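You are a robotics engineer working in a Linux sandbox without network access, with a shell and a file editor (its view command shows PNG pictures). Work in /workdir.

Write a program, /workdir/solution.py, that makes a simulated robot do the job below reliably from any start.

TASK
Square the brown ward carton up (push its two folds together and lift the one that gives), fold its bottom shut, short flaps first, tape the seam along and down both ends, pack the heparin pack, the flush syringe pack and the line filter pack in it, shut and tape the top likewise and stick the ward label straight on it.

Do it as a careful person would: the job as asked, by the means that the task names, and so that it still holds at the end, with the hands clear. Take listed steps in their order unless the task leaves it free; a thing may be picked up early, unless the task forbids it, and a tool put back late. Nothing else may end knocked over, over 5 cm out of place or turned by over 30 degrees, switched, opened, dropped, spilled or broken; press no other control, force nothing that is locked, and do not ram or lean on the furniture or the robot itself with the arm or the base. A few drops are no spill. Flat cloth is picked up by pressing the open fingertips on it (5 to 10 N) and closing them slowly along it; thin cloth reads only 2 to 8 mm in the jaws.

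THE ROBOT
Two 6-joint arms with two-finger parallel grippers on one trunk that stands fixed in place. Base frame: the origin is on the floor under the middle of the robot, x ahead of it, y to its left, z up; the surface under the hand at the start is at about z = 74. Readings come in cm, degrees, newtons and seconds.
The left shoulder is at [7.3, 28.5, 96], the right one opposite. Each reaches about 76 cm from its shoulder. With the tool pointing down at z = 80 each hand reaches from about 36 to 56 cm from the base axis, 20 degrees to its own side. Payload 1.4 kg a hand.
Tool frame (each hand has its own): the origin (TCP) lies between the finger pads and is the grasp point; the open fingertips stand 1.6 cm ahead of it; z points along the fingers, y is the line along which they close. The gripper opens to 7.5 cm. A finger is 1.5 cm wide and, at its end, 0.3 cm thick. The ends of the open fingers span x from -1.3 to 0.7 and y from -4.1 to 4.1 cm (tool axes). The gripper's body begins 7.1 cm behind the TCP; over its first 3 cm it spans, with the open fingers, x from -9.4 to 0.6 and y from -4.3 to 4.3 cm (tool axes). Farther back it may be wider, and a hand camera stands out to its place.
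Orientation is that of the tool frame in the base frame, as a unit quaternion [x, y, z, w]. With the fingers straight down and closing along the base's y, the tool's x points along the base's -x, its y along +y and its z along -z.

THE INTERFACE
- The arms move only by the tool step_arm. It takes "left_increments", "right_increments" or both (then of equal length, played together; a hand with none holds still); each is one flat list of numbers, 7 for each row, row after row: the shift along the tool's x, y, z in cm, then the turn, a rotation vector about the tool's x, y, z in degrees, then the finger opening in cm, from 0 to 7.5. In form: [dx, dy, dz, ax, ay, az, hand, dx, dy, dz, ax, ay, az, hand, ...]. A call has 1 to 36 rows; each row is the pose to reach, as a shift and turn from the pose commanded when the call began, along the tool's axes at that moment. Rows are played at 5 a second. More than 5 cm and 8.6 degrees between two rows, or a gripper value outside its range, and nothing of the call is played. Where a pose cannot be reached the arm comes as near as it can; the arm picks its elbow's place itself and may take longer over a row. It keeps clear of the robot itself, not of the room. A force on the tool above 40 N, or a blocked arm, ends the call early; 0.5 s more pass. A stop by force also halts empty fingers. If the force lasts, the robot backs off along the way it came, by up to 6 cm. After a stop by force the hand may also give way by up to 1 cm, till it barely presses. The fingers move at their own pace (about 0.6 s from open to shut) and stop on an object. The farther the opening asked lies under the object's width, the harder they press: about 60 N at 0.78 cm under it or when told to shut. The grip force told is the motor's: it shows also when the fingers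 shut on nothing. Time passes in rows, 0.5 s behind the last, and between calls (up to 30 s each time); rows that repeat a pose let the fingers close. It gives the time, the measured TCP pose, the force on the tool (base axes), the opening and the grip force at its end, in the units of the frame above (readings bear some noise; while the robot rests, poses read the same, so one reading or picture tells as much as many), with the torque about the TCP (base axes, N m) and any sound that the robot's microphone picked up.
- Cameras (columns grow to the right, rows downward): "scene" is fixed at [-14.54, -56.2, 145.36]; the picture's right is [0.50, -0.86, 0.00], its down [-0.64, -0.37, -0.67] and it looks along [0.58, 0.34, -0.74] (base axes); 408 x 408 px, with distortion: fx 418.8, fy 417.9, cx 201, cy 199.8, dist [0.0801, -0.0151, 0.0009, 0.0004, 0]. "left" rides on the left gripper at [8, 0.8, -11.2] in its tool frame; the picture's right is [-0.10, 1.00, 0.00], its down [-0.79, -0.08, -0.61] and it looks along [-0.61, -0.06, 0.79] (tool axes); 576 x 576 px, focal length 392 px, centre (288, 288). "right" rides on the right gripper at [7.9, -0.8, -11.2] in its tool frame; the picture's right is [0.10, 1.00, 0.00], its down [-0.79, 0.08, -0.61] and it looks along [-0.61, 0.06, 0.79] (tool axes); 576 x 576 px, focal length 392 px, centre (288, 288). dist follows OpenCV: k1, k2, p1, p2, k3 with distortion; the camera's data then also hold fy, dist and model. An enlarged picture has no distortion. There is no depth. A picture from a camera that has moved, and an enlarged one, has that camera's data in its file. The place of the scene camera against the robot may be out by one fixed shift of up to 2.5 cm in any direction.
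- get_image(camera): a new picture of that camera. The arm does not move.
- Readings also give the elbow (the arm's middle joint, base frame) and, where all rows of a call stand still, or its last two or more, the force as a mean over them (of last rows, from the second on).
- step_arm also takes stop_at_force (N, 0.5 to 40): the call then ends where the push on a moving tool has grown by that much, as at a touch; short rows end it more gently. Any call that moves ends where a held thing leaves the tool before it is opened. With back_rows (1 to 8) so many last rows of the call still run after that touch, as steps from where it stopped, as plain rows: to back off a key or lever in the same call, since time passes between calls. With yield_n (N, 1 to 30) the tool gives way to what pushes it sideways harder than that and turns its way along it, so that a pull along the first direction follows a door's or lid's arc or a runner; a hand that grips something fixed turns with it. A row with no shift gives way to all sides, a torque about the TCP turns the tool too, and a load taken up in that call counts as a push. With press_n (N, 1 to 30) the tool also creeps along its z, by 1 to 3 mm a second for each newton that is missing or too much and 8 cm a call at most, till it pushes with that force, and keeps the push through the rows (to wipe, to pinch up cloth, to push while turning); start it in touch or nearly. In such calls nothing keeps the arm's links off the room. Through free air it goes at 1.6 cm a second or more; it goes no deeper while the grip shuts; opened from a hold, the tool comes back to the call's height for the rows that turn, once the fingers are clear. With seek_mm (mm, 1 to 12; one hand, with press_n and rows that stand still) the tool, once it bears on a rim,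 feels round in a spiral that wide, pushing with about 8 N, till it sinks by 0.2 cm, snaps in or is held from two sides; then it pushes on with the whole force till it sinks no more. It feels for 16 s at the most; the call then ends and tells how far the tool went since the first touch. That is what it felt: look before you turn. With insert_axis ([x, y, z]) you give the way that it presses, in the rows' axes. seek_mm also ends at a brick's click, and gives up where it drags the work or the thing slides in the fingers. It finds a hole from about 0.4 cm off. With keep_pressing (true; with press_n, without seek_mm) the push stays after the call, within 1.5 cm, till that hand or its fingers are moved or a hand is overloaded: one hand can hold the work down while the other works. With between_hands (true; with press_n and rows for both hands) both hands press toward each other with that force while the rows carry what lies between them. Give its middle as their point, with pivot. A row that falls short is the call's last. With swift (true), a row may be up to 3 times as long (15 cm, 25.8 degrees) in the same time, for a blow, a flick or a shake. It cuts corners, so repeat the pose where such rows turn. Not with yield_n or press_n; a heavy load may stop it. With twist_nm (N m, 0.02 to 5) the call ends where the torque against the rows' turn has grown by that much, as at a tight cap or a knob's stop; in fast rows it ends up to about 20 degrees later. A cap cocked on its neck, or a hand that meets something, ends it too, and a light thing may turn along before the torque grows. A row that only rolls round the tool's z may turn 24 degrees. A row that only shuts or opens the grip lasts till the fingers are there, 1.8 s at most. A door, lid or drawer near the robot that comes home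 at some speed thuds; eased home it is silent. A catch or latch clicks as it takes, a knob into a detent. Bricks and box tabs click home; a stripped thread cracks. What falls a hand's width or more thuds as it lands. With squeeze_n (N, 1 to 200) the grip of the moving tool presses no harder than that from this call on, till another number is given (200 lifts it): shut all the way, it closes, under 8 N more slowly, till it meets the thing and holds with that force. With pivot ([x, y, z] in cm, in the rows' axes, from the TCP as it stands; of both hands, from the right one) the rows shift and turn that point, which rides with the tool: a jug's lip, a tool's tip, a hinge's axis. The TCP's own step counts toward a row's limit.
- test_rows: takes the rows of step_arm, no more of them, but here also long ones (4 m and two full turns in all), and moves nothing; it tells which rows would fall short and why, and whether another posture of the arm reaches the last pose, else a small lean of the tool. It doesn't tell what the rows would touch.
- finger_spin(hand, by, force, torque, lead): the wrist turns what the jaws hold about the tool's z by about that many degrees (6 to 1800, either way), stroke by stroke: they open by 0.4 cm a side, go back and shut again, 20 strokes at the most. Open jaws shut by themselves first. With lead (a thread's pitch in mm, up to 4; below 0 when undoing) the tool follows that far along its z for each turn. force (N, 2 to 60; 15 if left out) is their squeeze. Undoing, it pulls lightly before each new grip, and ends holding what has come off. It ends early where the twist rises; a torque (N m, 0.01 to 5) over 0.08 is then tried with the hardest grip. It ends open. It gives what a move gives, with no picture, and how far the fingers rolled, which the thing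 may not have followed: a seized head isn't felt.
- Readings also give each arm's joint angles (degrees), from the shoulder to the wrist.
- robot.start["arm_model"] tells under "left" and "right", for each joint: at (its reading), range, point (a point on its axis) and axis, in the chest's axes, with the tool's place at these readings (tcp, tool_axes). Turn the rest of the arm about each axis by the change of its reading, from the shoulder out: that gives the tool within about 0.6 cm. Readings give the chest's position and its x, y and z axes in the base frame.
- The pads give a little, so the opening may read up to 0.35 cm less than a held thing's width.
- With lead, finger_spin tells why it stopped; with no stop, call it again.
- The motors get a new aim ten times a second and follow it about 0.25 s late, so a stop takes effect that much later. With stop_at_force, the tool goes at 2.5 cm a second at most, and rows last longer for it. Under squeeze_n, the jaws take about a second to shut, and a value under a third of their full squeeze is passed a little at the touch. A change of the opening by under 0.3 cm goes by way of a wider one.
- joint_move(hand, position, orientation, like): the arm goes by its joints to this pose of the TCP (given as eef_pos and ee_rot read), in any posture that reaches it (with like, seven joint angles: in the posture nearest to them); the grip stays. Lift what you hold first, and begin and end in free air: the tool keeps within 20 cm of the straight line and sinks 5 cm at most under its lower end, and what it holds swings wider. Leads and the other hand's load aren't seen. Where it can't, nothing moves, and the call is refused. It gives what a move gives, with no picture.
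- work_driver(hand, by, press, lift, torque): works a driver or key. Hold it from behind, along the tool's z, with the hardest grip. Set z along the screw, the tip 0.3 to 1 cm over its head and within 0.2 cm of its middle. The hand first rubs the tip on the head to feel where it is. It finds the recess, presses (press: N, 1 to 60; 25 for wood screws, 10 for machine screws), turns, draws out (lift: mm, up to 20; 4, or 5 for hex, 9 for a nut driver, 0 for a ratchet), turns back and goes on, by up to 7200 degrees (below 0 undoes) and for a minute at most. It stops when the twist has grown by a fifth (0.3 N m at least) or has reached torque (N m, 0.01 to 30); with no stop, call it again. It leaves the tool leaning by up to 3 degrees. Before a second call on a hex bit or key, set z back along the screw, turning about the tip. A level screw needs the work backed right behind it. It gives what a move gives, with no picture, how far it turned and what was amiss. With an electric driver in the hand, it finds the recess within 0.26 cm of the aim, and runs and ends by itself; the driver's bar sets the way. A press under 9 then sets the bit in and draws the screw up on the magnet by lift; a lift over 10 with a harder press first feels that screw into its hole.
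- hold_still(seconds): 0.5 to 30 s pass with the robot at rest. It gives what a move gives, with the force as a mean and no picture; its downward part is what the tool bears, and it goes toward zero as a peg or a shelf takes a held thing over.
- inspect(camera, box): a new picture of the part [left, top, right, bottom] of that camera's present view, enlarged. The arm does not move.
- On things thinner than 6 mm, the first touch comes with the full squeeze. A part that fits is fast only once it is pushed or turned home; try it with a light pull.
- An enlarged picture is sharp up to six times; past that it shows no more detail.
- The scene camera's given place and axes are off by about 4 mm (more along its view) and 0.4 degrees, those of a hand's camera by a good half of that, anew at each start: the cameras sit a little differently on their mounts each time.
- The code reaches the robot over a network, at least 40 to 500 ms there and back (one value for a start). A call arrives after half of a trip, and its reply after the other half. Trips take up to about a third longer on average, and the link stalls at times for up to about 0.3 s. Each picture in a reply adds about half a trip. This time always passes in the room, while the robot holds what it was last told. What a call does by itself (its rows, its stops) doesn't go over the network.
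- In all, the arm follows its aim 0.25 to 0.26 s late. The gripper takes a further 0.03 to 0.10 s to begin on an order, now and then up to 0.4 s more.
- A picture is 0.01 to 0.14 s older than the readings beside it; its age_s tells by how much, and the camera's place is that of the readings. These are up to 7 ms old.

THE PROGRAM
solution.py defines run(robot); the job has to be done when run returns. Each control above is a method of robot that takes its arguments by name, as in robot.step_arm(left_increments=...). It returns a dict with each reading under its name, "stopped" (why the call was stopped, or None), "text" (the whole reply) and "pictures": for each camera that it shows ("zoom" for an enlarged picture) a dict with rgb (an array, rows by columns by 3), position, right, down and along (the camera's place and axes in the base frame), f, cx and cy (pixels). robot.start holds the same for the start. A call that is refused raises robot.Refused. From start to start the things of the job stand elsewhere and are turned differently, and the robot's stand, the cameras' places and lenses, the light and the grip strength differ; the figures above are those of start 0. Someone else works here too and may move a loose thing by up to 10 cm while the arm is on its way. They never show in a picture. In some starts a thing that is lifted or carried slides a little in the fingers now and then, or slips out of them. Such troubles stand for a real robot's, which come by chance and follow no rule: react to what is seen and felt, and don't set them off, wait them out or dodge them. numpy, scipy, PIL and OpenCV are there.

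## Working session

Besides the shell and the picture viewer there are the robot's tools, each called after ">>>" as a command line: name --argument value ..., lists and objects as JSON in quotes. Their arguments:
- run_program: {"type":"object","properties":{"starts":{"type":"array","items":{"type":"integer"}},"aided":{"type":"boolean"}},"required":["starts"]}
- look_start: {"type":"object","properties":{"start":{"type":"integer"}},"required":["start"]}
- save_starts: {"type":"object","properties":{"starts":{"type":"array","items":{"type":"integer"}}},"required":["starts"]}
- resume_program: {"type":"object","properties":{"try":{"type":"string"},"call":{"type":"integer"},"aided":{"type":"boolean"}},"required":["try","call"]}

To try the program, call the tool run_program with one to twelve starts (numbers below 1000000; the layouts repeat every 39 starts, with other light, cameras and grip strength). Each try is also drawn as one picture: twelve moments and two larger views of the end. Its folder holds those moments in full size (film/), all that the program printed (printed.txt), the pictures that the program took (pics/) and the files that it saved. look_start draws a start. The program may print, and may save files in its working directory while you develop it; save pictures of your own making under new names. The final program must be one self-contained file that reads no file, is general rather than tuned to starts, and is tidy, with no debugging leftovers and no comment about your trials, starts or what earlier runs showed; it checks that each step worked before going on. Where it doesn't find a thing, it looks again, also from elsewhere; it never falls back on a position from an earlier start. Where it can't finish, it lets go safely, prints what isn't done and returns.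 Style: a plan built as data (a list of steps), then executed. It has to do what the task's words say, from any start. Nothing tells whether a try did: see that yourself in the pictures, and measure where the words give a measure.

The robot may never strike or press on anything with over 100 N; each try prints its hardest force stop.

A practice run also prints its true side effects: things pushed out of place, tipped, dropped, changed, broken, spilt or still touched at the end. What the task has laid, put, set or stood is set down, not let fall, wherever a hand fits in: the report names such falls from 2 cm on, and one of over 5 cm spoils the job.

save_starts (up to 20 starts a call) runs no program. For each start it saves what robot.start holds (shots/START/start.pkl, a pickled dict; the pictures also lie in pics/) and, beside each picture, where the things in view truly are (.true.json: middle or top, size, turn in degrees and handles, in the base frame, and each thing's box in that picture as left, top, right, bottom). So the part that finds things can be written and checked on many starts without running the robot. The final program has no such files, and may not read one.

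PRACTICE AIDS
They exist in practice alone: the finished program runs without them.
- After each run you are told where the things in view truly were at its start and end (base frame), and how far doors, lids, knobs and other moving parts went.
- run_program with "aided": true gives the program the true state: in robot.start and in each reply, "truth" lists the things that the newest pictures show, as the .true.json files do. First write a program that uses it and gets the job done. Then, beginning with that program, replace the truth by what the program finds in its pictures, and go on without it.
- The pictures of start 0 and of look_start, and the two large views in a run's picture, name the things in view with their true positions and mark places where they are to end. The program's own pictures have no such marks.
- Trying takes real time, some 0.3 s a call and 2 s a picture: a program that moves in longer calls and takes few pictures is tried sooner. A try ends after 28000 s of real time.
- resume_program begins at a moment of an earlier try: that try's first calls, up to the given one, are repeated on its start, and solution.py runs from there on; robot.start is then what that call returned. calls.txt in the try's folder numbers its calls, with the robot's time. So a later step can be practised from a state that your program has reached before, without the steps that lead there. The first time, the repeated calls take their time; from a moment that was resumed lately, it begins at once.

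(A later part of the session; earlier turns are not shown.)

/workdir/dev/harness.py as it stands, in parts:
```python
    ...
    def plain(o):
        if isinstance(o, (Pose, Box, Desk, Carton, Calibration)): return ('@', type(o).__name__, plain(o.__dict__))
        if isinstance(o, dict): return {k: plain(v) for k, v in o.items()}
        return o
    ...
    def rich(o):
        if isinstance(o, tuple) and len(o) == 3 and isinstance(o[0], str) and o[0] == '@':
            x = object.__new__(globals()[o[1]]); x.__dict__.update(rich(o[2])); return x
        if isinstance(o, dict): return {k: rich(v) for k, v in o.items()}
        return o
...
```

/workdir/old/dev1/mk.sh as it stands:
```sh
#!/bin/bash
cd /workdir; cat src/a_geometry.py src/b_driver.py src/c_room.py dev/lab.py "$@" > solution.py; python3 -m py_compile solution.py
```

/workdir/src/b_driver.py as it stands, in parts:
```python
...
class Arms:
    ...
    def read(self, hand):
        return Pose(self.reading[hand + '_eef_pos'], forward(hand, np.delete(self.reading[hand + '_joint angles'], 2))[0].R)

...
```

```bash
cd /workdir; ls; wc -l src/*.py; cat dev/harness.py; cat dev/tr.sh; cat dev/mk.sh
```

```text
__pycache__
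data.pkl
dev
old
pics
runs
shots
solution.py
src
start0
tmp
views.pkl
   258 src/a_geometry.py
   179 src/b_driver.py
   164 src/c_room.py
   246 src/d_vision.py
   204 src/e_things.py
   166 src/f_scene.py
    97 src/g_slide.py
   253 src/h_square.py
   156 src/i_fold.py
   288 src/j_tape.py
    80 src/k_turn.py
   124 src/l_pack.py
   161 src/m_label.py
    90 src/n_plan.py
  2466 total


# ---- development harness
import pickle, base64, time, traceback
from copy import deepcopy
np.set_printoptions(precision=2, suppress=True, linewidth=190)
KNOWN = ['t:', 'chest', 'stops so far', 'stopped in'] + [h + k for h in SIDE for k in ('_eef', '_ee_rot', '_ft_', '_gripper_w', '_finger_f', '_joint a', '_elbow', '_mean f', ' joints allow')]
LOG = dict(n=0, T={}, fresh=[], views=[], step='')
def note(r):
    if r.get('truth') is not None: LOG['fresh'] = []
    for t in r.get('truth') or []:
        k = t['name'].replace('brown ward carton ', ''); LOG['T'][k] = t; LOG['fresh'].append(k)
_call, _look = Arms.call, Eyes.look
def call(self, name, **kw):
    LOG['n'] += 1; r = _call(self, name, **kw); note(r); LOG['last'] = r
    if name == 'test_rows':
        if 'other arm' in r['text']: print('  ? refused', LOG['n'], [f.name for f in traceback.extract_stack()][-5:-2])
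    elif name not in ('get_image', 'inspect'):
        extra = [l[:170] for l in r['text'].split('\n') if not any(l.startswith(p) for p in KNOWN)]
        if extra: print('  !', LOG['n'], extra)
        if 'other arm' in r['text']:
            A, L = (arm_balls(h, self.read(h), self.width(h)) for h in ('right', 'left')); G = cdist(A[:, :3], L[:, :3]) - A[:, None, 3] - L[None, :, 3]
            i, j = np.unravel_index(G.argmin(), G.shape); print('  ! gap', round(G.min(), 1), i, j, [r[h + '_joint angles'] for h in ('right', 'left')])
    return r
def look(self, *hands):
    out = []
    for h in hands:
        out += _look(self, h); p = LOG['last']['pictures'][h]; P = self.read(h); O = self.pose(OTHER[h])
        LOG['views'].append(dict(n=LOG['n'], step=str(LOG['step']), job=(dict(self.places), self.carton and (self.carton.values, self.carton.height)), hand=h, pic={k: v for k, v in p.items() if k != 'rgb'}, read=(P.p, P.R), width=self.width(h), other=arm_balls(OTHER[h], O, self.width(OTHER[h])),
                                 cal=(self.calibration.offset.copy(), self.calibration.doubt.copy()), T=dict(LOG['T']), fresh=list(LOG['fresh']), tables=deepcopy(self.tables)))
    pickle.dump(LOG['views'], open('views.pkl', 'wb'))
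    return out
Arms.call, Eyes.look = call, look
def truth(*tag):
    T = LOG['T']; c = T.get('brown ward carton', {}) if 'brown ward carton' in LOG['fresh'] else {}
    print(f"#{LOG['n']}", *tag, *([c['centre'], c['yaw'], c['tilt']] if c else []), ' '.join(f"{''.join(w[0] for w in k.split())}={t['now']:.0f}" for k, t in sorted(T.items()) if 'now' in t and k in LOG['fresh'] and k != 'back wall' and (abs(t['now']) > .5)))

def peek(job, *tag, cams=('scene',)):
    seen = []
    for c in cams: job.call('get_image', camera=c); seen += LOG['fresh']
    LOG['fresh'] = seen; T = LOG['T']
    truth(*tag, *[f"{k[0]}{T[k]['centre']}" for k in ('left wall', 'right wall', 'back wall') if k in seen])
def check(job, *names):
    T = LOG['T']; out = []
    for n in names or job.places:
        try:
            if n == 'flat carton':
                a = np.array(T['left wall']['centre']); k = np.array(T['back wall']['centre']); p = np.array([*((a * 15 + k * 22) / 37)[:2], bearing(a - k)])
            else: t = T[{'tape gun': 'red tape gun'}.get(n, n)]; p = np.array([*t['centre'][:2], t['yaw']])
            d = job.places[n] - p; d[2] = wrap(d[2], 180); out.append(f'{n[:3]}{d.round(1)}')
        except KeyError: pass
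    return ' '.join(out)
def carton_miss(v):
    T = LOG['T']; seen = set(k for d in LOG['views'][-2:] for k in d['fresh'])
    if not all(k in seen for k in ('left wall', 'right wall')): return ''
    a, b = np.array(T['left wall']['centre']), np.array(T['right wall']['centre'])
    return 'miss', np.r_[v[:2] - (a + b)[:2] / 2, wrap(v[2] - bearing(a - b), 180)].round(1), ' '.join(f"{''.join(w[0] for w in k.split())}={t['now']:.0f}" for k, t in sorted(T.items()) if 'now' in t and k in seen and k != 'back wall' and abs(t['now']) > 3)
def gun_miss(job, frame, v):
    T = LOG['T']
    if not all(k in LOG['fresh'] for k in ('red tape gun', 'left wall', 'right wall')): return ''
    a, b = np.array(T['left wall']['centre']), np.array(T['right wall']['centre']); B = level(*(a + b)[:2] / 2, 0, bearing(a - b))
    return 'miss', (level(*v[:2], 0, v[2]).local(frame.at(0, 0, 2.9)) - B.local(T['red tape gun']['centre'])).round(1), T['red tape gun']['tilt']
def snapshot(job, name):
    state = {k: v for k, v in job.__dict__.items() if k not in ('robot', 'reading')}
    def plain(o):
        if isinstance(o, (Pose, Box, Desk, Carton, Calibration)): return ('@', type(o).__name__, plain(o.__dict__))
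        if isinstance(o, dict): return {k: plain(v) for k, v in o.items()}
        return o
    pickle.dump((plain(state), LOG['T']), open(f"state_{LOG['n']:03d}_{name}.pkl", 'wb'))
def restore(job, blob):
    def rich(o):
        if isinstance(o, tuple) and len(o) == 3 and isinstance(o[0], str) and o[0] == '@':
            x = object.__new__(globals()[o[1]]); x.__dict__.update(rich(o[2])); return x
        if isinstance(o, dict): return {k: rich(v) for k, v in o.items()}
        return o
    state, LOG['T'] = pickle.loads(base64.b64decode(blob)); job.__dict__.update(rich(state))
RESUME = None
LAST = 99
import builtins
def begin(job):
    global print
    file = open('log.txt', 'w')
    def print(*a, **k):
        builtins.print(*a, **k, file=file, flush=True)
        if str(a[0]).startswith(('Trouble', 'Not done', 'The carton')): builtins.print(LOG['n'], str(a[0])[:150])
    note(job.robot.start)
    if RESUME and job.robot.start.get('t', 0) > 5: restore(job, RESUME[2]); LOG['n'] = RESUME[0]; return RESUME[1]
    return 0
def where(e): print('TROUBLE', LOG['n'], type(e).__name__, [f'{f.name}:{f.lineno}' for f in traceback.extract_tb(e.__traceback__)][1:])
def ended(job, k, t): print(f"== {k} {PLAN[k][1]} #{LOG['n']} {time.time() - t:.0f}s cpu {time.process_time():.0f}", check(job) if k == 0 else ''); snapshot(job, k + 1)

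def label_miss(job, hand):
    t = LOG['T'].get('ward label'); return t and (job.pose(hand).local(t['centre']).round(1), t['yaw'], t['tilt'])
def label_on(job):
    T = LOG['T']; t = T['ward label']; a, b = np.array(T['left wall']['centre']), np.array(T['right wall']['centre']); B = level(*(a + b)[:2] / 2, TABLE + ON_BOTTOM, bearing(a - b))
    return 'true', B.local(t['centre']).round(1), round(wrap(t['yaw'] - B.yaw)), t['tilt'], t.get('foot_top_z'), 'ward label' in LOG['fresh']
#!/bin/bash
# dev/tr.sh RUNDIR [lines before] [which trouble]: the log before a trouble
sed 's/np.float64//g;s/array//g;s/  */ /g' $1/log.txt | grep -m${3:-1} -B${2:-6} '^TROUBLE' | tail -n $((${2:-6}+1)) | cut -c1-${W:-330}
#!/bin/bash
cd /workdir; cat src/*.py dev/harness.py "$@" > solution.py; python3 -m py_compile solution.py
```

```bash
cd /workdir; cat src/m_label.py src/n_plan.py
```

```text
# ---------------------------------------------------------------- the label; its frame has y along it, away from the end that is pinched

LABEL, LID = 'ward label', 0.6
PAPER = SHAPES[LABEL][1][1]
DROOPING = np.array([(x, y, -0.55 * (y + 5), 1) for x in (-3, 0, 3) for y in (-1, 1.5, 4)])
# Its places on the carton's top, each with a cost: lengthwise, beside the seam.
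LABEL_SPOTS = [(abs(x) * 0.2 + abs(abs(y) - 2.8) * 0.5, level(x, y, LID, yaw)) for x in (0, -1.5, 1.5) for y in (2.8, -2.8, 1.5, -1.5) for yaw in (90, -90)]
PRESSES = np.array([(1.5, 1, 0), (2.3, 0.3, 0), (1.5, 3, 0), (2.3, 2.5, 0), (0, 2, 0), (0, 4, 0)])
STROKES = [0.5, 2, 3.5, 5, -1, -2.4, -3.7, -5]


def on_label(aside, pitch, roll):
    """A hand that pinches the label's free end, pointing this far off its length."""
    return placing(np.array([np.clip(aside / 20, -1.9, 1.9), -4.2, 0]), pointing(90 + aside, pitch, roll), TIP)


class Labeller(Packer):
    label_way = label_place = None

    def fed_label(self):
        return foot(self.places[LABEL]) @ PAPER.pose

    def peeling(self, grip):
        """The hand's way before the label, onto it and off the feeder with it."""
        frame, back = self.fed_label(), unit(grip.R[:, 2] * [-1, -1, 0])
        return [frame @ (grip + shift) for shift in (back * 5.5, ZERO, (0, -0.5, 2), (0, -2.5, 5), back * 3 + (0, -7, 7))]

    def laying(self, goal, aside, pitch, roll):
        """The hand's way down with the label, which trails over the carton till it lies flat, and out from under it."""
        grip = on_label(aside, pitch, roll)
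        return [goal @ (grip + shift) for shift in ((0, 3, 9), (0, 2, 4), Z * 0.9, unit(grip.R[:, 2] * [-1, -1, 0]) * 2.4 + (0, -1.4, 1.2))]

    def pressing(self, hand, grip, spot, place):
        """Where the other hand may press the label's far half down, and what this hand takes up meanwhile."""
        way = self.laying(self.carton.frame @ spot, *grip)
        return place.at(PRESSES * [-np.sign(grip[0] + 0.1), 1, 1]), np.vstack([arm_balls(hand, pose, 1.2) for pose in (way[2] + Z * 1.2, *way[2:])])

    def choose_label_way(self):
        """The hand that takes the label, its grips at the feeder and over the carton, and the label's place there."""
        results = []
        for hand in SIDE:
            away = self.resting(OTHER[hand])
            gauge = self.gauge(hand, 3, (LABEL + ' 1',), away)
            grips = [(abs(aside + 50 * SIDE[hand]) * 0.01 + abs(pitch - 15) * 0.03, (aside, pitch, roll))
                     for aside in range(-90, 91, 10) for pitch in (8, 15, 22, 30) for roll in (-90, 90)]
            grips = [(cost + 3 * max(0, 0.6 - room), grip) for cost, grip in grips
                     for room in [gauge([pose + Z * 0.3 for pose in self.peeling(on_label(*grip))], 0)[0]] if room > 0.1]
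            choices = [(cost + (pitch - 15) * 0.03, (grip, (grip[0], pitch, grip[2]))) for cost, grip in grips for pitch in (15, 24, 33)]
            for cost, spot in LABEL_SPOTS:
                score, choice, room, _ = self.best(hand, choices, lambda choice: [
                    pose + Z * 0.8 for pose in self.laying(self.carton.frame @ spot, *choice[1])[::-1]], enough=0.8, opening=1, other=away)
                results += [(score - cost, hand, choice, spot)] * int(room > 0.1)
        best = -20, None
        for score, hand, (grip, over), spot in sorted(results, key=lambda result: -result[0]):
            if score > best[0]:
                spots, taken = self.pressing(hand, over, spot, spot)
                room = self.best(OTHER[hand], self.presses(OTHER[hand], spots), lambda pose: [pose], enough=1.1, opening=0, other=taken)[2]
                best = max(best, (score - 4 * max(0, 1 - room), (hand, grip, over, spot)), key=lambda pair: pair[0])
                print('   label way', hand, grip, over, spot.p, spot.yaw, round(score, 1), round(room, 1))  #dev
        if best[1] is None:
            raise Trouble('no hand can take the label to the carton')
        return best[1]

    def peel_label(self):
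        for _ in range(4):
            hand, grip, over, spot = self.choose_label_way()
            self.rest(OTHER[hand])
            if self.locate(LABEL, hand) > 2.5:
                continue
            self.arrive(hand, self.peeling(on_label(*grip))[0], 3)
            seen = self.places[LABEL]
            if self.refine(self.look(hand), {LABEL: seen}) and np.hypot(*(self.places[LABEL] - seen)[:2]) < 2:
                break
        way = self.peeling(on_label(*grip))
        print('   label at', self.places[LABEL], check(self, LABEL))  #dev
        self.arrive(hand, way[0], 3)
        self.move(hand, way[1], speed=1)
        self.settle(hand, tries=1)
        self.grip(hand, 0)
        peek(self, 'label pinched', self.width(hand), label_miss(self, hand))  #dev
        for pose in way[2:]:
            insist(self.move, hand, pose, speed=0.7)
        peek(self, 'label peeled', self.width(hand), label_miss(self, hand))  #dev
        return hand, over, spot

    def see_label(self, hand, guess, tilt=0):
        """Fits the carton, and the label whose pinched end is raised by this tilt, to a picture from this hand.

        Returns the label's place in the carton's frame, or None."""
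        views, height = self.watch(hand, self.carton.frame.at(guess.p), 30, 60), self.carton.height

        def paper(values):
            place = level(values[0], values[1], 0.25 + 5.7 * sin(tilt), values[2]) @ Pose(ZERO, turn(X * -tilt))
            return [('pale', Box(Carton(values[3:], height).frame @ place, PAPER.size))]

        cover = Cover(views, ['pale', 'card'])
        guess = np.r_[guess.p[:2], guess.yaw, self.carton.values]
        _, first = climb(lambda values: cover.sums(Carton(values[3:], height).parts() + paper(values))[0], guess, (1, 1, 5, 1, 1, 3, 0, 0, 0, 0, 0), 3)
        fit = Fit(views, lambda values: paper(values) + Carton(values[3:], height).parts(), guess, (2, 2, 10, 3, 3, 8, 1, 0.5, 0.5, 0.5, 0.5), start=first)
        count, match = agreement(views, paper(fit.values))
        print('   label seen', fit.values[:6], fit.doubt[:3], count, round(match, 2), label_on(self))  #dev
        return level(*fit.values[:2], LID, fit.values[2]) if count >= 20 and match > 0.4 else None

    def lay_label(self, hand, grip, spot):
        """Trails the label onto the carton, corrects its place, and lets it go while the other hand presses it down."""
        aim, self.load[hand] = spot, carried(on_label(*grip).inverse(), DROOPING)
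        self.arrive(hand, self.laying(self.carton.frame @ aim, *grip)[0])
        self.load[hand] = EMPTY
        for last in (False, False, False, True):
            way = self.laying(self.carton.frame @ aim, *grip)
            insist(self.move, hand, *way[1:3], speed=0.7)
            self.settle(hand, tries=1)
            found = self.see_label(OTHER[hand], spot, 5)
            if found is None:
                self.label_way = None
                raise Trouble('the label did not come along to the carton')
            shift, angle = found.gap(spot)
            if last or shift < 1.3 and angle < 4.5:
                break
            aim = spot @ found.inverse() @ aim
            self.move(hand, way[1], speed=1)
        spots, taken = self.pressing(hand, grip, aim, found)
        holder = self.hold_down(OTHER[hand], spots, -Z * 10, other=taken)
        peek(self, 'label held', label_on(self))  #dev
        insist(self.grip, hand, 1.2)
        insist(self.move, hand, way[3], speed=0.6)
        self.let_go(OTHER[hand], holder)
        peek(self, 'label left', label_on(self))  #dev
        self.label_place = found

    def wipe_label(self, frame):
        """The right hand's shut fingertips rub the label down in strokes across it. They only pull, as a push would shove the carton."""
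        def strokes(R):
            across = frame.R[:, 0] * np.sign(frame.R[:, 0] @ R[:, 2]) * 3.1
            return [[placing(frame.at(Y * y) + across * end, R, TIP) for end in (1, -1)] for y in STROKES]

        R = self.choose('right', postures('right', frame.p, range(-40, 41, 10), (30, 36, 41), (-90, 90), 36),
                        lambda R: [pose + Z * 0.5 for k in (3, -1) for pose in strokes(R)[k]], opening=0, skip=('carton',), enough=2)
        self.arrive('right', strokes(R)[0][0] + Z * 3, 0)
        way = [pose for start, end in strokes(R) for pose in
               (start + Z, start, *[pushing('right', pose, -Z * 8) for pose in (start, end, end)], end + Z)]
        self.move('right', *way, way[-1] + Z * 6, speed=1.6)

    def stick_label(self):
        self.find_carton(loose=0)
        if not self.label_place:
            self.label_way = self.label_way or self.peel_label()
            self.lay_label(*self.label_way)
        hand = self.label_way[0]
        self.rest(OTHER[hand], hand)
        self.label_place = self.see_label('right', self.label_place)
        if self.label_place:
            self.wipe_label(self.carton.frame @ self.label_place)
            self.label_place = self.see_label('right', self.label_place)
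        if not self.label_place:
            self.grip(hand, 0)
            raise Trouble('the label has not stayed on the carton')
        if abs(wrap(self.label_place.yaw - 90, 180)) > 8:
            raise Trouble('the label does not lie straight on the carton')


# ---------------------------------------------------------------- the job

PLAN = [('find the things', 'survey'),
        ('square the carton up', 'square_up'),
        ('lay the tape gun ready', 'stage_gun'),
        ("fold the bottom's short flaps", 'fold_short_flaps', 149),
        ("fold the bottom's long flaps", 'fold_long_flaps'),
        ('tape the bottom', 'tape'),
        ('turn the carton over', 'turn_over'),
        ('find a place for packing', 'choose_pack_site'),
        *[('pack the ' + name, 'pack', name) for name in PACKS],
        ('set the carton out for folding', 'straighten', 'turn_site'),
        ("fold the top's short flaps", 'fold_short_flaps', 140),
        ("fold the top's long flaps", 'fold_long_flaps'),
        ('tape the top', 'tape'),
        ('stick the label on', 'stick_label'),
        ('put the tape gun back', 'return_gun'),
        ('clear the hands', 'rest', 'left', 'right')]


class Job(Labeller):
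    def back_off(self, hand):
        """Lets go of a flap, and takes a hand out of a tight spot by the freest way."""
        self.sent[hand], self.lag[hand] = self.read(hand), Pose()
        self.take_stock(hand)
        here = self.command[hand]
        if self.opening[hand] == 0 and 0.1 < self.width(hand) < 0.9:
            if not self.carton and here.p[2] > TABLE + 20:
                self.move(hand, here + Z * (TABLE + 19 - here.p[2]), speed=1.5)
            insist(self.grip, hand, 2.5)
            insist(self.move, hand, self.command[hand] @ Pose(Z * -6), speed=1.5)
        for _ in range(5):
            here, gauge = self.command[hand], self.gauge(hand)
            if gauge([here])[0] > 1.2:
                return
            ways = [unit(Z * up - here.R[:, 2] * back) * 4 for up, back in ((1, 0), (1, 1), (0, 1))]
            insist(self.move, hand, here + max(ways, key=lambda way: gauge([here + way / 2])[0] + gauge([here + way])[0]), speed=1.2)

    def free_hands(self):
        """Lays back what is held, or notes where it fell, and brings both hands to rest."""
        self.load['left'] = EMPTY
        if self.held and not self.holds():
            self.put(self.held, (*(self.pose('right') @ self.hold.inverse()).p[:2], self.lying[2]))
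            self.dropped, self.held = self.held, None
        if not self.held:
            self.release()
        for hand in SIDE:
            self.back_off(hand)
        self.rest('left')
        if self.held:
            self.lay(self.held, self.lying, OPEN)
        self.rest('right')

    def attempt(self, words, step, *arguments):
        """Does one step of the plan; after trouble it frees the hands, looks again and tries anew. True, if it worked."""
        for again in (False, True, True):
            try:
                if again and self.carton:
                    self.find_carton(loose=12)
                if self.dropped == GUN:
                    self.locate(GUN, 'right')
                    self.dropped = None
                getattr(self, step)(*arguments)
                return True
            except Exception as trouble:
                print('Trouble while trying to %s: %s' % (words, trouble))
                where(trouble)  #dev
            for _ in range(2):
                try:
                    self.free_hands()
                    break
                except Exception as trouble:
                    print('Trouble while freeing the hands: %s' % trouble)
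                    where(trouble)  #dev
        return False


def run(robot):
    job = Job(robot)
    first = begin(job)  #dev
    for k, step in enumerate(PLAN):
        if not first <= k < LAST: continue  #dev
        LOG['step'] = step[1]; t = time.time()  #dev
        if not job.attempt(*step):
            print('Not done: ' + '; '.join(words for words, *_ in PLAN[k:]))
            return
        ended(job, k, t)  #dev
    print('The carton is packed, taped and labelled.')
```

```bash
cd /workdir; python3 - <<'E'
import re
s=open('dev/harness.py').read()
s=s.replace("""        if isinstance(o, dict): return {k: plain(v) for k, v in o.items()}
        return o""","""        if isinstance(o, dict): return {k: plain(v) for k, v in o.items()}
        if isinstance(o, (tuple, list)): return type(o)(plain(v) for v in o)
        return o""")
s=s.replace("""        if isinstance(o, dict): return {k: rich(v) for k, v in o.items()}
        return o""","""        if isinstance(o, dict): return {k: rich(v) for k, v in o.items()}
        if isinstance(o, (tuple, list)): return type(o)(rich(v) for v in o)
        return o""")
open('dev/harness.py','w').write(s)
E
cat src/b_driver.py src/c_room.py
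```

```text
# ---------------------------------------------------------------- moving the arms

class Trouble(Exception):
    """A step did not go as planned."""


class Slip(Trouble):
    """What was between the fingers has left them."""


def insist(move, *arguments, **options):
    """Repeats a move that was stopped only because what the fingers touched gave way."""
    for _ in range(3):
        with suppress(Slip):
            return move(*arguments, **options)
    return move(*arguments, **options)


class Calibration:
    """How far each arm truly stands from its readings: six joints, the camera's mount (turn, shift) and the arm's foot."""
    PART = {'left': slice(0, 15), 'right': slice(15, 30)}
    AT_FIRST = np.tile([1.5, 1, 1, 2.5, 2.5, 2.5] + [0.3] * 3 + [0.25] * 3 + [0.3] * 3, 2)
    DRIFT = np.tile([0.06] * 3 + [0.15] * 3 + [0] * 6 + [0.04] * 3, 2)
    EACH_VIEW = np.array([0.35] * 3 + [0.15] * 3)

    def __init__(self):
        self.offset, self.doubt = np.zeros(30), np.diag(self.AT_FIRST ** 2)

    def true(self, hand, pose, sign=1):
        """The true pose for one that is read; with sign -1, the other way round."""
        offset, q = sign * self.offset[self.PART[hand]], inverse(hand, pose)[0]
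        read, true = forward(hand, q)[0], forward(hand, q + offset[:6])[0]
        return Pose(pose.p + true.p - read.p + offset[12:], true.R @ read.R.T @ pose.R)

    def mount(self, hand, given):
        offset = self.offset[self.PART[hand]]
        return Pose(given.p + offset[9:12], turn(offset[6:9]) @ given.R)

    def slopes(self, hand, tool, camera):
        """How each offset turns a camera about the tool's point, and shifts it."""
        lever = np.radians([cross(axis, tool.p - camera.p) for axis in tool.R.T]).T
        none, slopes = np.zeros((3, 3)), np.zeros((6, 30))
        slopes[:, self.PART[hand]] = np.hstack([np.roll(jacobian(hand, inverse(hand, tool)[0]), 3, axis=0),
                                                np.block([[tool.R, none, none], [lever, tool.R, np.eye(3)]])])
        return slopes


class Arms:
    """Plays paths of (pose, opening) on the robot and keeps track of what was commanded. All poses are true ones."""

    def __init__(self, robot):
        self.robot, self.reading, self.calibration = robot, robot.start, Calibration()
        self.sent = {hand: self.read(hand) for hand in SIDE}
        self.command, self.lag = dict(self.sent), {hand: Pose() for hand in SIDE}
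        self.opening = {hand: min(OPEN, self.width(hand) + 0.1) for hand in SIDE}

    def read(self, hand):
        return Pose(self.reading[hand + '_eef_pos'], forward(hand, np.delete(self.reading[hand + '_joint angles'], 2))[0].R)

    def pose(self, hand):
        return self.calibration.true(hand, self.read(hand))

    def width(self, hand):
        return self.reading[hand + '_gripper_width']

    def call(self, name, **arguments):
        reply = getattr(self.robot, name)(**arguments)
        if 'left_eef_pos' in reply:
            self.reading = reply
        return reply

    def for_motors(self, hand, pose):
        lag = self.lag[hand]
        pose = self.calibration.true(hand, Pose(pose.p + lag.p, lag.R @ pose.R), -1)
        q, margin = inverse(hand, pose)
        if margin < -12:
            raise Trouble('the %s hand does not reach that far' % hand)
        return pose if margin > 1 else forward(hand, np.clip(q, LIMITS[:, 0] + 1, LIMITS[:, 1] - 1))[0]

    def take_stock(self, hand):
        """Works out anew which true pose the motors have been sent to."""
        pose, lag = self.calibration.true(hand, self.sent[hand]), self.lag[hand]
        self.command[hand] = Pose(pose.p - lag.p, lag.R.T @ pose.R)

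    def rows(self, paths):
        """The paths for the motors, at equal length and in steps that one row can take; short ones where the arms are close."""
        rows, last = {hand: [] for hand in paths}, dict(self.sent)
        for k in range(max(map(len, paths.values()))):
            step = {hand: path[min(k, len(path) - 1)] for hand, path in paths.items()}
            ahead = {**last, **{hand: self.for_motors(hand, pose) for hand, (pose, _) in step.items()}}
            close = between(*(arm_balls(hand, ahead[hand], OPEN) for hand in SIDE)) < 8
            count = 1 + int(max((np.array(last[hand].gap(ahead[hand])) / ((1.6, 5.2) if close else (4.7, 8.2))).max() for hand in step))
            for hand, (_, opening) in step.items():
                rows[hand] += [(last[hand].toward(ahead[hand], (n + 1) / count), opening) for n in range(count)]
            last = ahead
        return rows

    def increments(self, hand, rows):
        sent = self.sent[hand]
        return [round(float(number), 4) for pose, opening in rows for number in (*sent.local(pose.p), *turn_vector(sent.R.T @ pose.R), opening)]

    def play(self, paths, **options):
        """Plays one path for each named hand, together. Returns what was said of it."""
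        rows, text = self.rows(paths), ''
        for first in range(0, max(map(len, rows.values())), 36):
            parts = {hand: path[first:first + 36] for hand, path in rows.items()}
            reply = self.call('step_arm', **options, **{hand + '_increments': self.increments(hand, part) for hand, part in parts.items()})
            text += reply['text']
            short = [line for line in reply['text'].splitlines() if 'out of reach' in line]
            for hand, part in parts.items():
                self.sent[hand], self.opening[hand] = part[-1]
                if reply['stopped'] or any(line.startswith(hand) for line in short):
                    self.sent[hand], self.lag[hand] = self.read(hand), Pose()
                self.take_stock(hand)
            if reply['stopped'] or short:
                raise (Slip if 'left the tool' in reply['text'] else Trouble)(reply['stopped'] or short[0])
        self.command.update({hand: path[-1][0] for hand, path in paths.items()})
        return text

    def line(self, hand, *goals, opening=None, speed=3.0, spin=7.0, rows=1):
        """A path of straight pieces from the commanded pose through the goals."""
        path, start = [], self.command[hand]
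        opening = self.opening[hand] if opening is None else opening
        for goal in goals:
            length, angle = start.gap(goal)
            count = int(np.ceil(max(rows, length / speed, angle / spin)))
            path += [(start.toward(goal, (k + 1) / count), opening) for k in range(count)]
            start = goal
        return path

    def swing(self, hand, *goals, opening=None):
        """A path through the goals along which the joints turn evenly."""
        path, start = [], self.command[hand]
        opening = self.opening[hand] if opening is None else opening
        for goal in goals:
            q0, q1 = inverse(hand, start)[0], inverse(hand, goal)[0]
            count = 1
            while True:
                poses = [start] + [forward(hand, q0 + (q1 - q0) * k / count)[0] for k in range(1, count)] + [goal]
                worst = max(max(a.gap(b)[0] / 4.2, a.gap(b)[1] / 7.8) for a, b in zip(poses, poses[1:]))
                if worst <= 1:
                    break
                if count > 150:
                    raise Trouble('no smooth way for the %s hand' % hand)
                count = int(np.ceil(count * worst))
            path += [(pose, opening) for pose in poses[1:]]
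            start = goal
        return path

    def move(self, hand, *goals, opening=None, speed=3.0, spin=7.0, rows=1, **options):
        return self.play({hand: self.line(hand, *goals, opening=opening, speed=speed, spin=spin, rows=rows)}, **options)

    def grip(self, hand, opening, squeeze=200):
        self.play({hand: [(self.command[hand], opening)] * 4}, squeeze_n=squeeze)
        return self.width(hand)

    def settle(self, *hands, within=0.15, tries=2):
        """Takes out what the soft joints lag behind the command."""
        for _ in range(tries):
            if all(max(np.array(self.pose(hand).gap(self.command[hand])) / (1, 10)) < within for hand in hands):
                break
            for hand in hands:
                now, goal, lag = self.pose(hand), self.command[hand], self.lag[hand]
                self.lag[hand] = Pose(lag.p + goal.p - now.p, goal.R @ now.R.T @ lag.R)
            self.play({hand: self.line(hand, self.command[hand]) for hand in hands})

    def touch(self, hand, pose, way, at=TIP):
        """Feels along the way for a surface that is expected at this pose. Returns how much farther on it lies."""
        before = (self.pose(hand).at(at) - pose.at(at)) @ way
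        for depth in np.arange(0.2, 3, 0.3):
            self.move(hand, pose + way * depth, speed=0.5)
            reached = (self.pose(hand).at(at) - pose.at(at)) @ way
            print('   touch', round(depth, 1), round(reached, 2), end='')  #dev
            if depth - reached > (0.3 if reached < before + 0.13 else 0.55):
                return reached + 0.1
            before = reached
        raise Trouble('the %s hand felt nothing where it should have touched' % hand)


# ---------------------------------------------------------------- keeping clear of things

def pointing(azimuth, pitch, roll=0):
    """Tool axes for fingers that point this far below the horizon; without roll the camera hangs under them."""
    return axes(heading(azimuth, -pitch), x=heading(azimuth, -pitch - 90)) @ turn(Z * roll)


def radial(hand, point):
    return bearing(point - shoulder(hand))


def post(hand, azimuth, reach, height, pitch, roll=0):
    return Pose(shoulder(hand) * [1, 1, 0] + heading(azimuth) * reach + Z * height, pointing(azimuth, pitch, roll))


def postures(hand, point, swings, pitches, rolls=(0,), pitch=None):
    """Tool axes for work at a point, each with a cost for how far it is from the plainest."""
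    pitch = np.mean(pitches) if pitch is None else pitch
    return [(abs(a) * 0.008 + abs(p - pitch) * 0.015 + abs(r) * 0.004, pointing(radial(hand, point) + a, p, r))
            for a, p, r in product(swings, pitches, rolls)]


EMPTY = np.zeros((0, 4))


class Mover(Arms):
    """Chooses postures and ways that keep clear of the boxes in self.things."""

    def __init__(self, robot):
        super().__init__(robot)
        self.things, self.load = {}, {hand: EMPTY for hand in SIDE}

    def home(self, hand):
        """Where a hand rests: drawn in, and turned as far to its own side as the room allows."""
        poses = [post(hand, azimuth, 20, 98, 96) for azimuth in ((-10, -24, -38) if hand == 'left' else (-60,))]
        wall = self.things.get('left wall')
        return next((pose for pose in poses if wall and Obstacles({'wall': wall}).nearest(arm_balls(hand, pose, OPEN))[0] > 6), poses[-1])

    def resting(self, hand):
        return arm_balls(hand, self.home(hand), OPEN)

    def balls(self, hand, pose=None, opening=None, q=None):
        pose, opening = pose or self.command[hand], self.opening[hand] if opening is None else opening
        opening = self.width(hand) if len(self.load[hand]) else opening
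        return np.vstack([arm_balls(hand, pose, opening, q), carried(pose, self.load[hand])])

    def gauge(self, hand, opening=None, skip=(), other=None, extra=(), apart=1):
        """A function that gives the least clearance (cm) of the arm at some poses, and what limits it.

        Five degrees to a joint's end count as 1 cm, and so do 2.5 cm to the other arm beyond what they are to keep apart."""
        obstacles = Obstacles({**TRUNK, **self.things, **dict(extra), 'table': Box(Pose(Z * (TABLE - 10)), (400, 400, 20))}, skip)
        other = self.balls(OTHER[hand]) if other is None else other

        def room(poses, floor=-99):
            angles, least = [], (99, '')
            for pose in poses:
                q, margin = inverse(hand, pose)
                angles.append(q)
                least = min(least, (margin / 5, 'reach'))
                if least[0] <= floor:
                    return least
            for pose, q in zip(poses, angles):
                balls = self.balls(hand, pose, opening, q)
                least = min(least, obstacles.nearest(balls), (99 if 'arm' in skip else (between(balls, other) - apart) / 2.5, 'arm'))
                if least[0] <= floor:
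                    break
            return least
        return room

    def best(self, hand, choices, poses, enough=2.5, **options):
        """Of (cost, choice) pairs the one whose poses have the most room for their cost: (score, choice, room, limit)."""
        best, gauge = (-99, None, -99, 'reach'), self.gauge(hand, **options)
        for cost, choice in sorted(choices, key=lambda pair: pair[0]):
            if enough - cost <= best[0]:
                break
            room, limit = gauge(poses(choice), best[0] + cost)
            score = min(room, enough, 4 * room - 1.5) - cost
            if score > best[0]:
                best = score, choice, room, limit
        return best

    def too_close(self, hand, poses, opening):
        """Asks the robot about poses near the other arm. If it refuses them, returns the gap that they leave."""
        opening, other = self.opening[hand] if opening is None else opening, self.balls(OTHER[hand])
        gaps = [between(arm_balls(hand, pose, opening), other) for pose in poses]
        rows = [(self.for_motors(hand, pose), opening) for pose, gap in zip(poses, gaps) if gap < 9]
        if rows and 'other arm' in self.call('test_rows', **{hand + '_increments': self.increments(hand, rows[::1 + len(rows) // 36])})['text']:
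            return max(min(gaps), 0.1)
        return None

    def choose(self, hand, choices, poses, **options):
        apart = 1
        for _ in range(6):
            _, choice, room, limit = self.best(hand, choices, poses, apart=apart, **options)
            if room < 0.1:
                break
            refused = 'other' not in options and 'arm' not in options.get('skip', ()) and self.too_close(hand, poses(choice), options.get('opening'))
            if not refused:
                return choice
            apart = refused + 0.5
        raise Trouble('no room for the %s hand (%s)' % (hand, limit))

    def route(self, hand, goal, opening=None, skip=()):
        """A path to the goal that keeps clear of everything."""
        start, opening = self.command[hand], self.opening[hand] if opening is None else opening
        gauge = self.gauge(hand, opening, skip)
        ends = [(pose.p, gauge([pose])[0] - 0.3) for pose in (start, goal)]
        want = np.clip(min(room for _, room in ends), 1.2, 2.5)

        def clearance(poses, floor):
            """Near its ends a way may be as tight as they are."""
            least = 99
            for pose in poses:
                room = gauge([pose])[0]
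                if room < min(there + 0.2 * max(0, np.linalg.norm(pose.p - end) - 2) for end, there in ends):
                    least = min(least, room)
                if least <= floor:
                    break
            return least

        def raised(pose, up, back):
            return pose + (Z * up - pose.R[:, 2] * back)

        lifts = [(0, 0), (5, 0), (0, 6), (6, 6), (12, 0), (12, 8), (20, 6)]
        ways = [(sum(a) + sum(b), [raised(p, *lift) for p, lift in ((start, a), (goal, b)) if any(lift)]) for a in lifts for b in lifts]
        ways = [way for _, way in sorted(ways, key=lambda pair: pair[0])]
        middle = (inverse(hand, start)[0] + inverse(hand, goal)[0]) / 2
        spread = np.random.default_rng(0).normal(size=(150, 6)) * [20, 25, 25, 25, 20, 30]
        for k, q in enumerate(np.clip(middle + spread, LIMITS[:, 0] + 15, LIMITS[:, 1] - 15)):
            way = ways[k % 25]
            ways.append(way[:1] + [forward(hand, q)[0]] + way[1:])
        best, score = None, 0.3
        for way in ways:
            if clearance(way, score) <= score:
                continue
            try:
                path = self.swing(hand, *way, goal, opening=opening)
            except Trouble:
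                continue
            room = clearance([pose for pose, _ in path], score)
            if room > score and not self.too_close(hand, [pose for pose, _ in path], opening):
                best, score = path, room
            if score >= want:
                break
        if best is None:
            raise Trouble('no free way for the %s hand (%s)' % (hand, gauge([start, goal])[1]))
        return [(start, opening)] * (5 if opening < self.opening[hand] - 1 else 0) + best

    def travel(self, hand, goal, opening=None, skip=()):
        self.lag[hand] = Pose()
        self.take_stock(hand)
        if max(self.command[hand].gap(goal)) < 0.5 and opening in (None, self.opening[hand]):
            return
        self.play({hand: self.route(hand, goal, opening, skip)})

    def arrive(self, hand, goal, opening=None, skip=()):
        self.travel(hand, goal, opening, skip)
        self.settle(hand)

    def rest(self, *hands):
        for hand in hands:
            self.travel(hand, self.home(hand))
```

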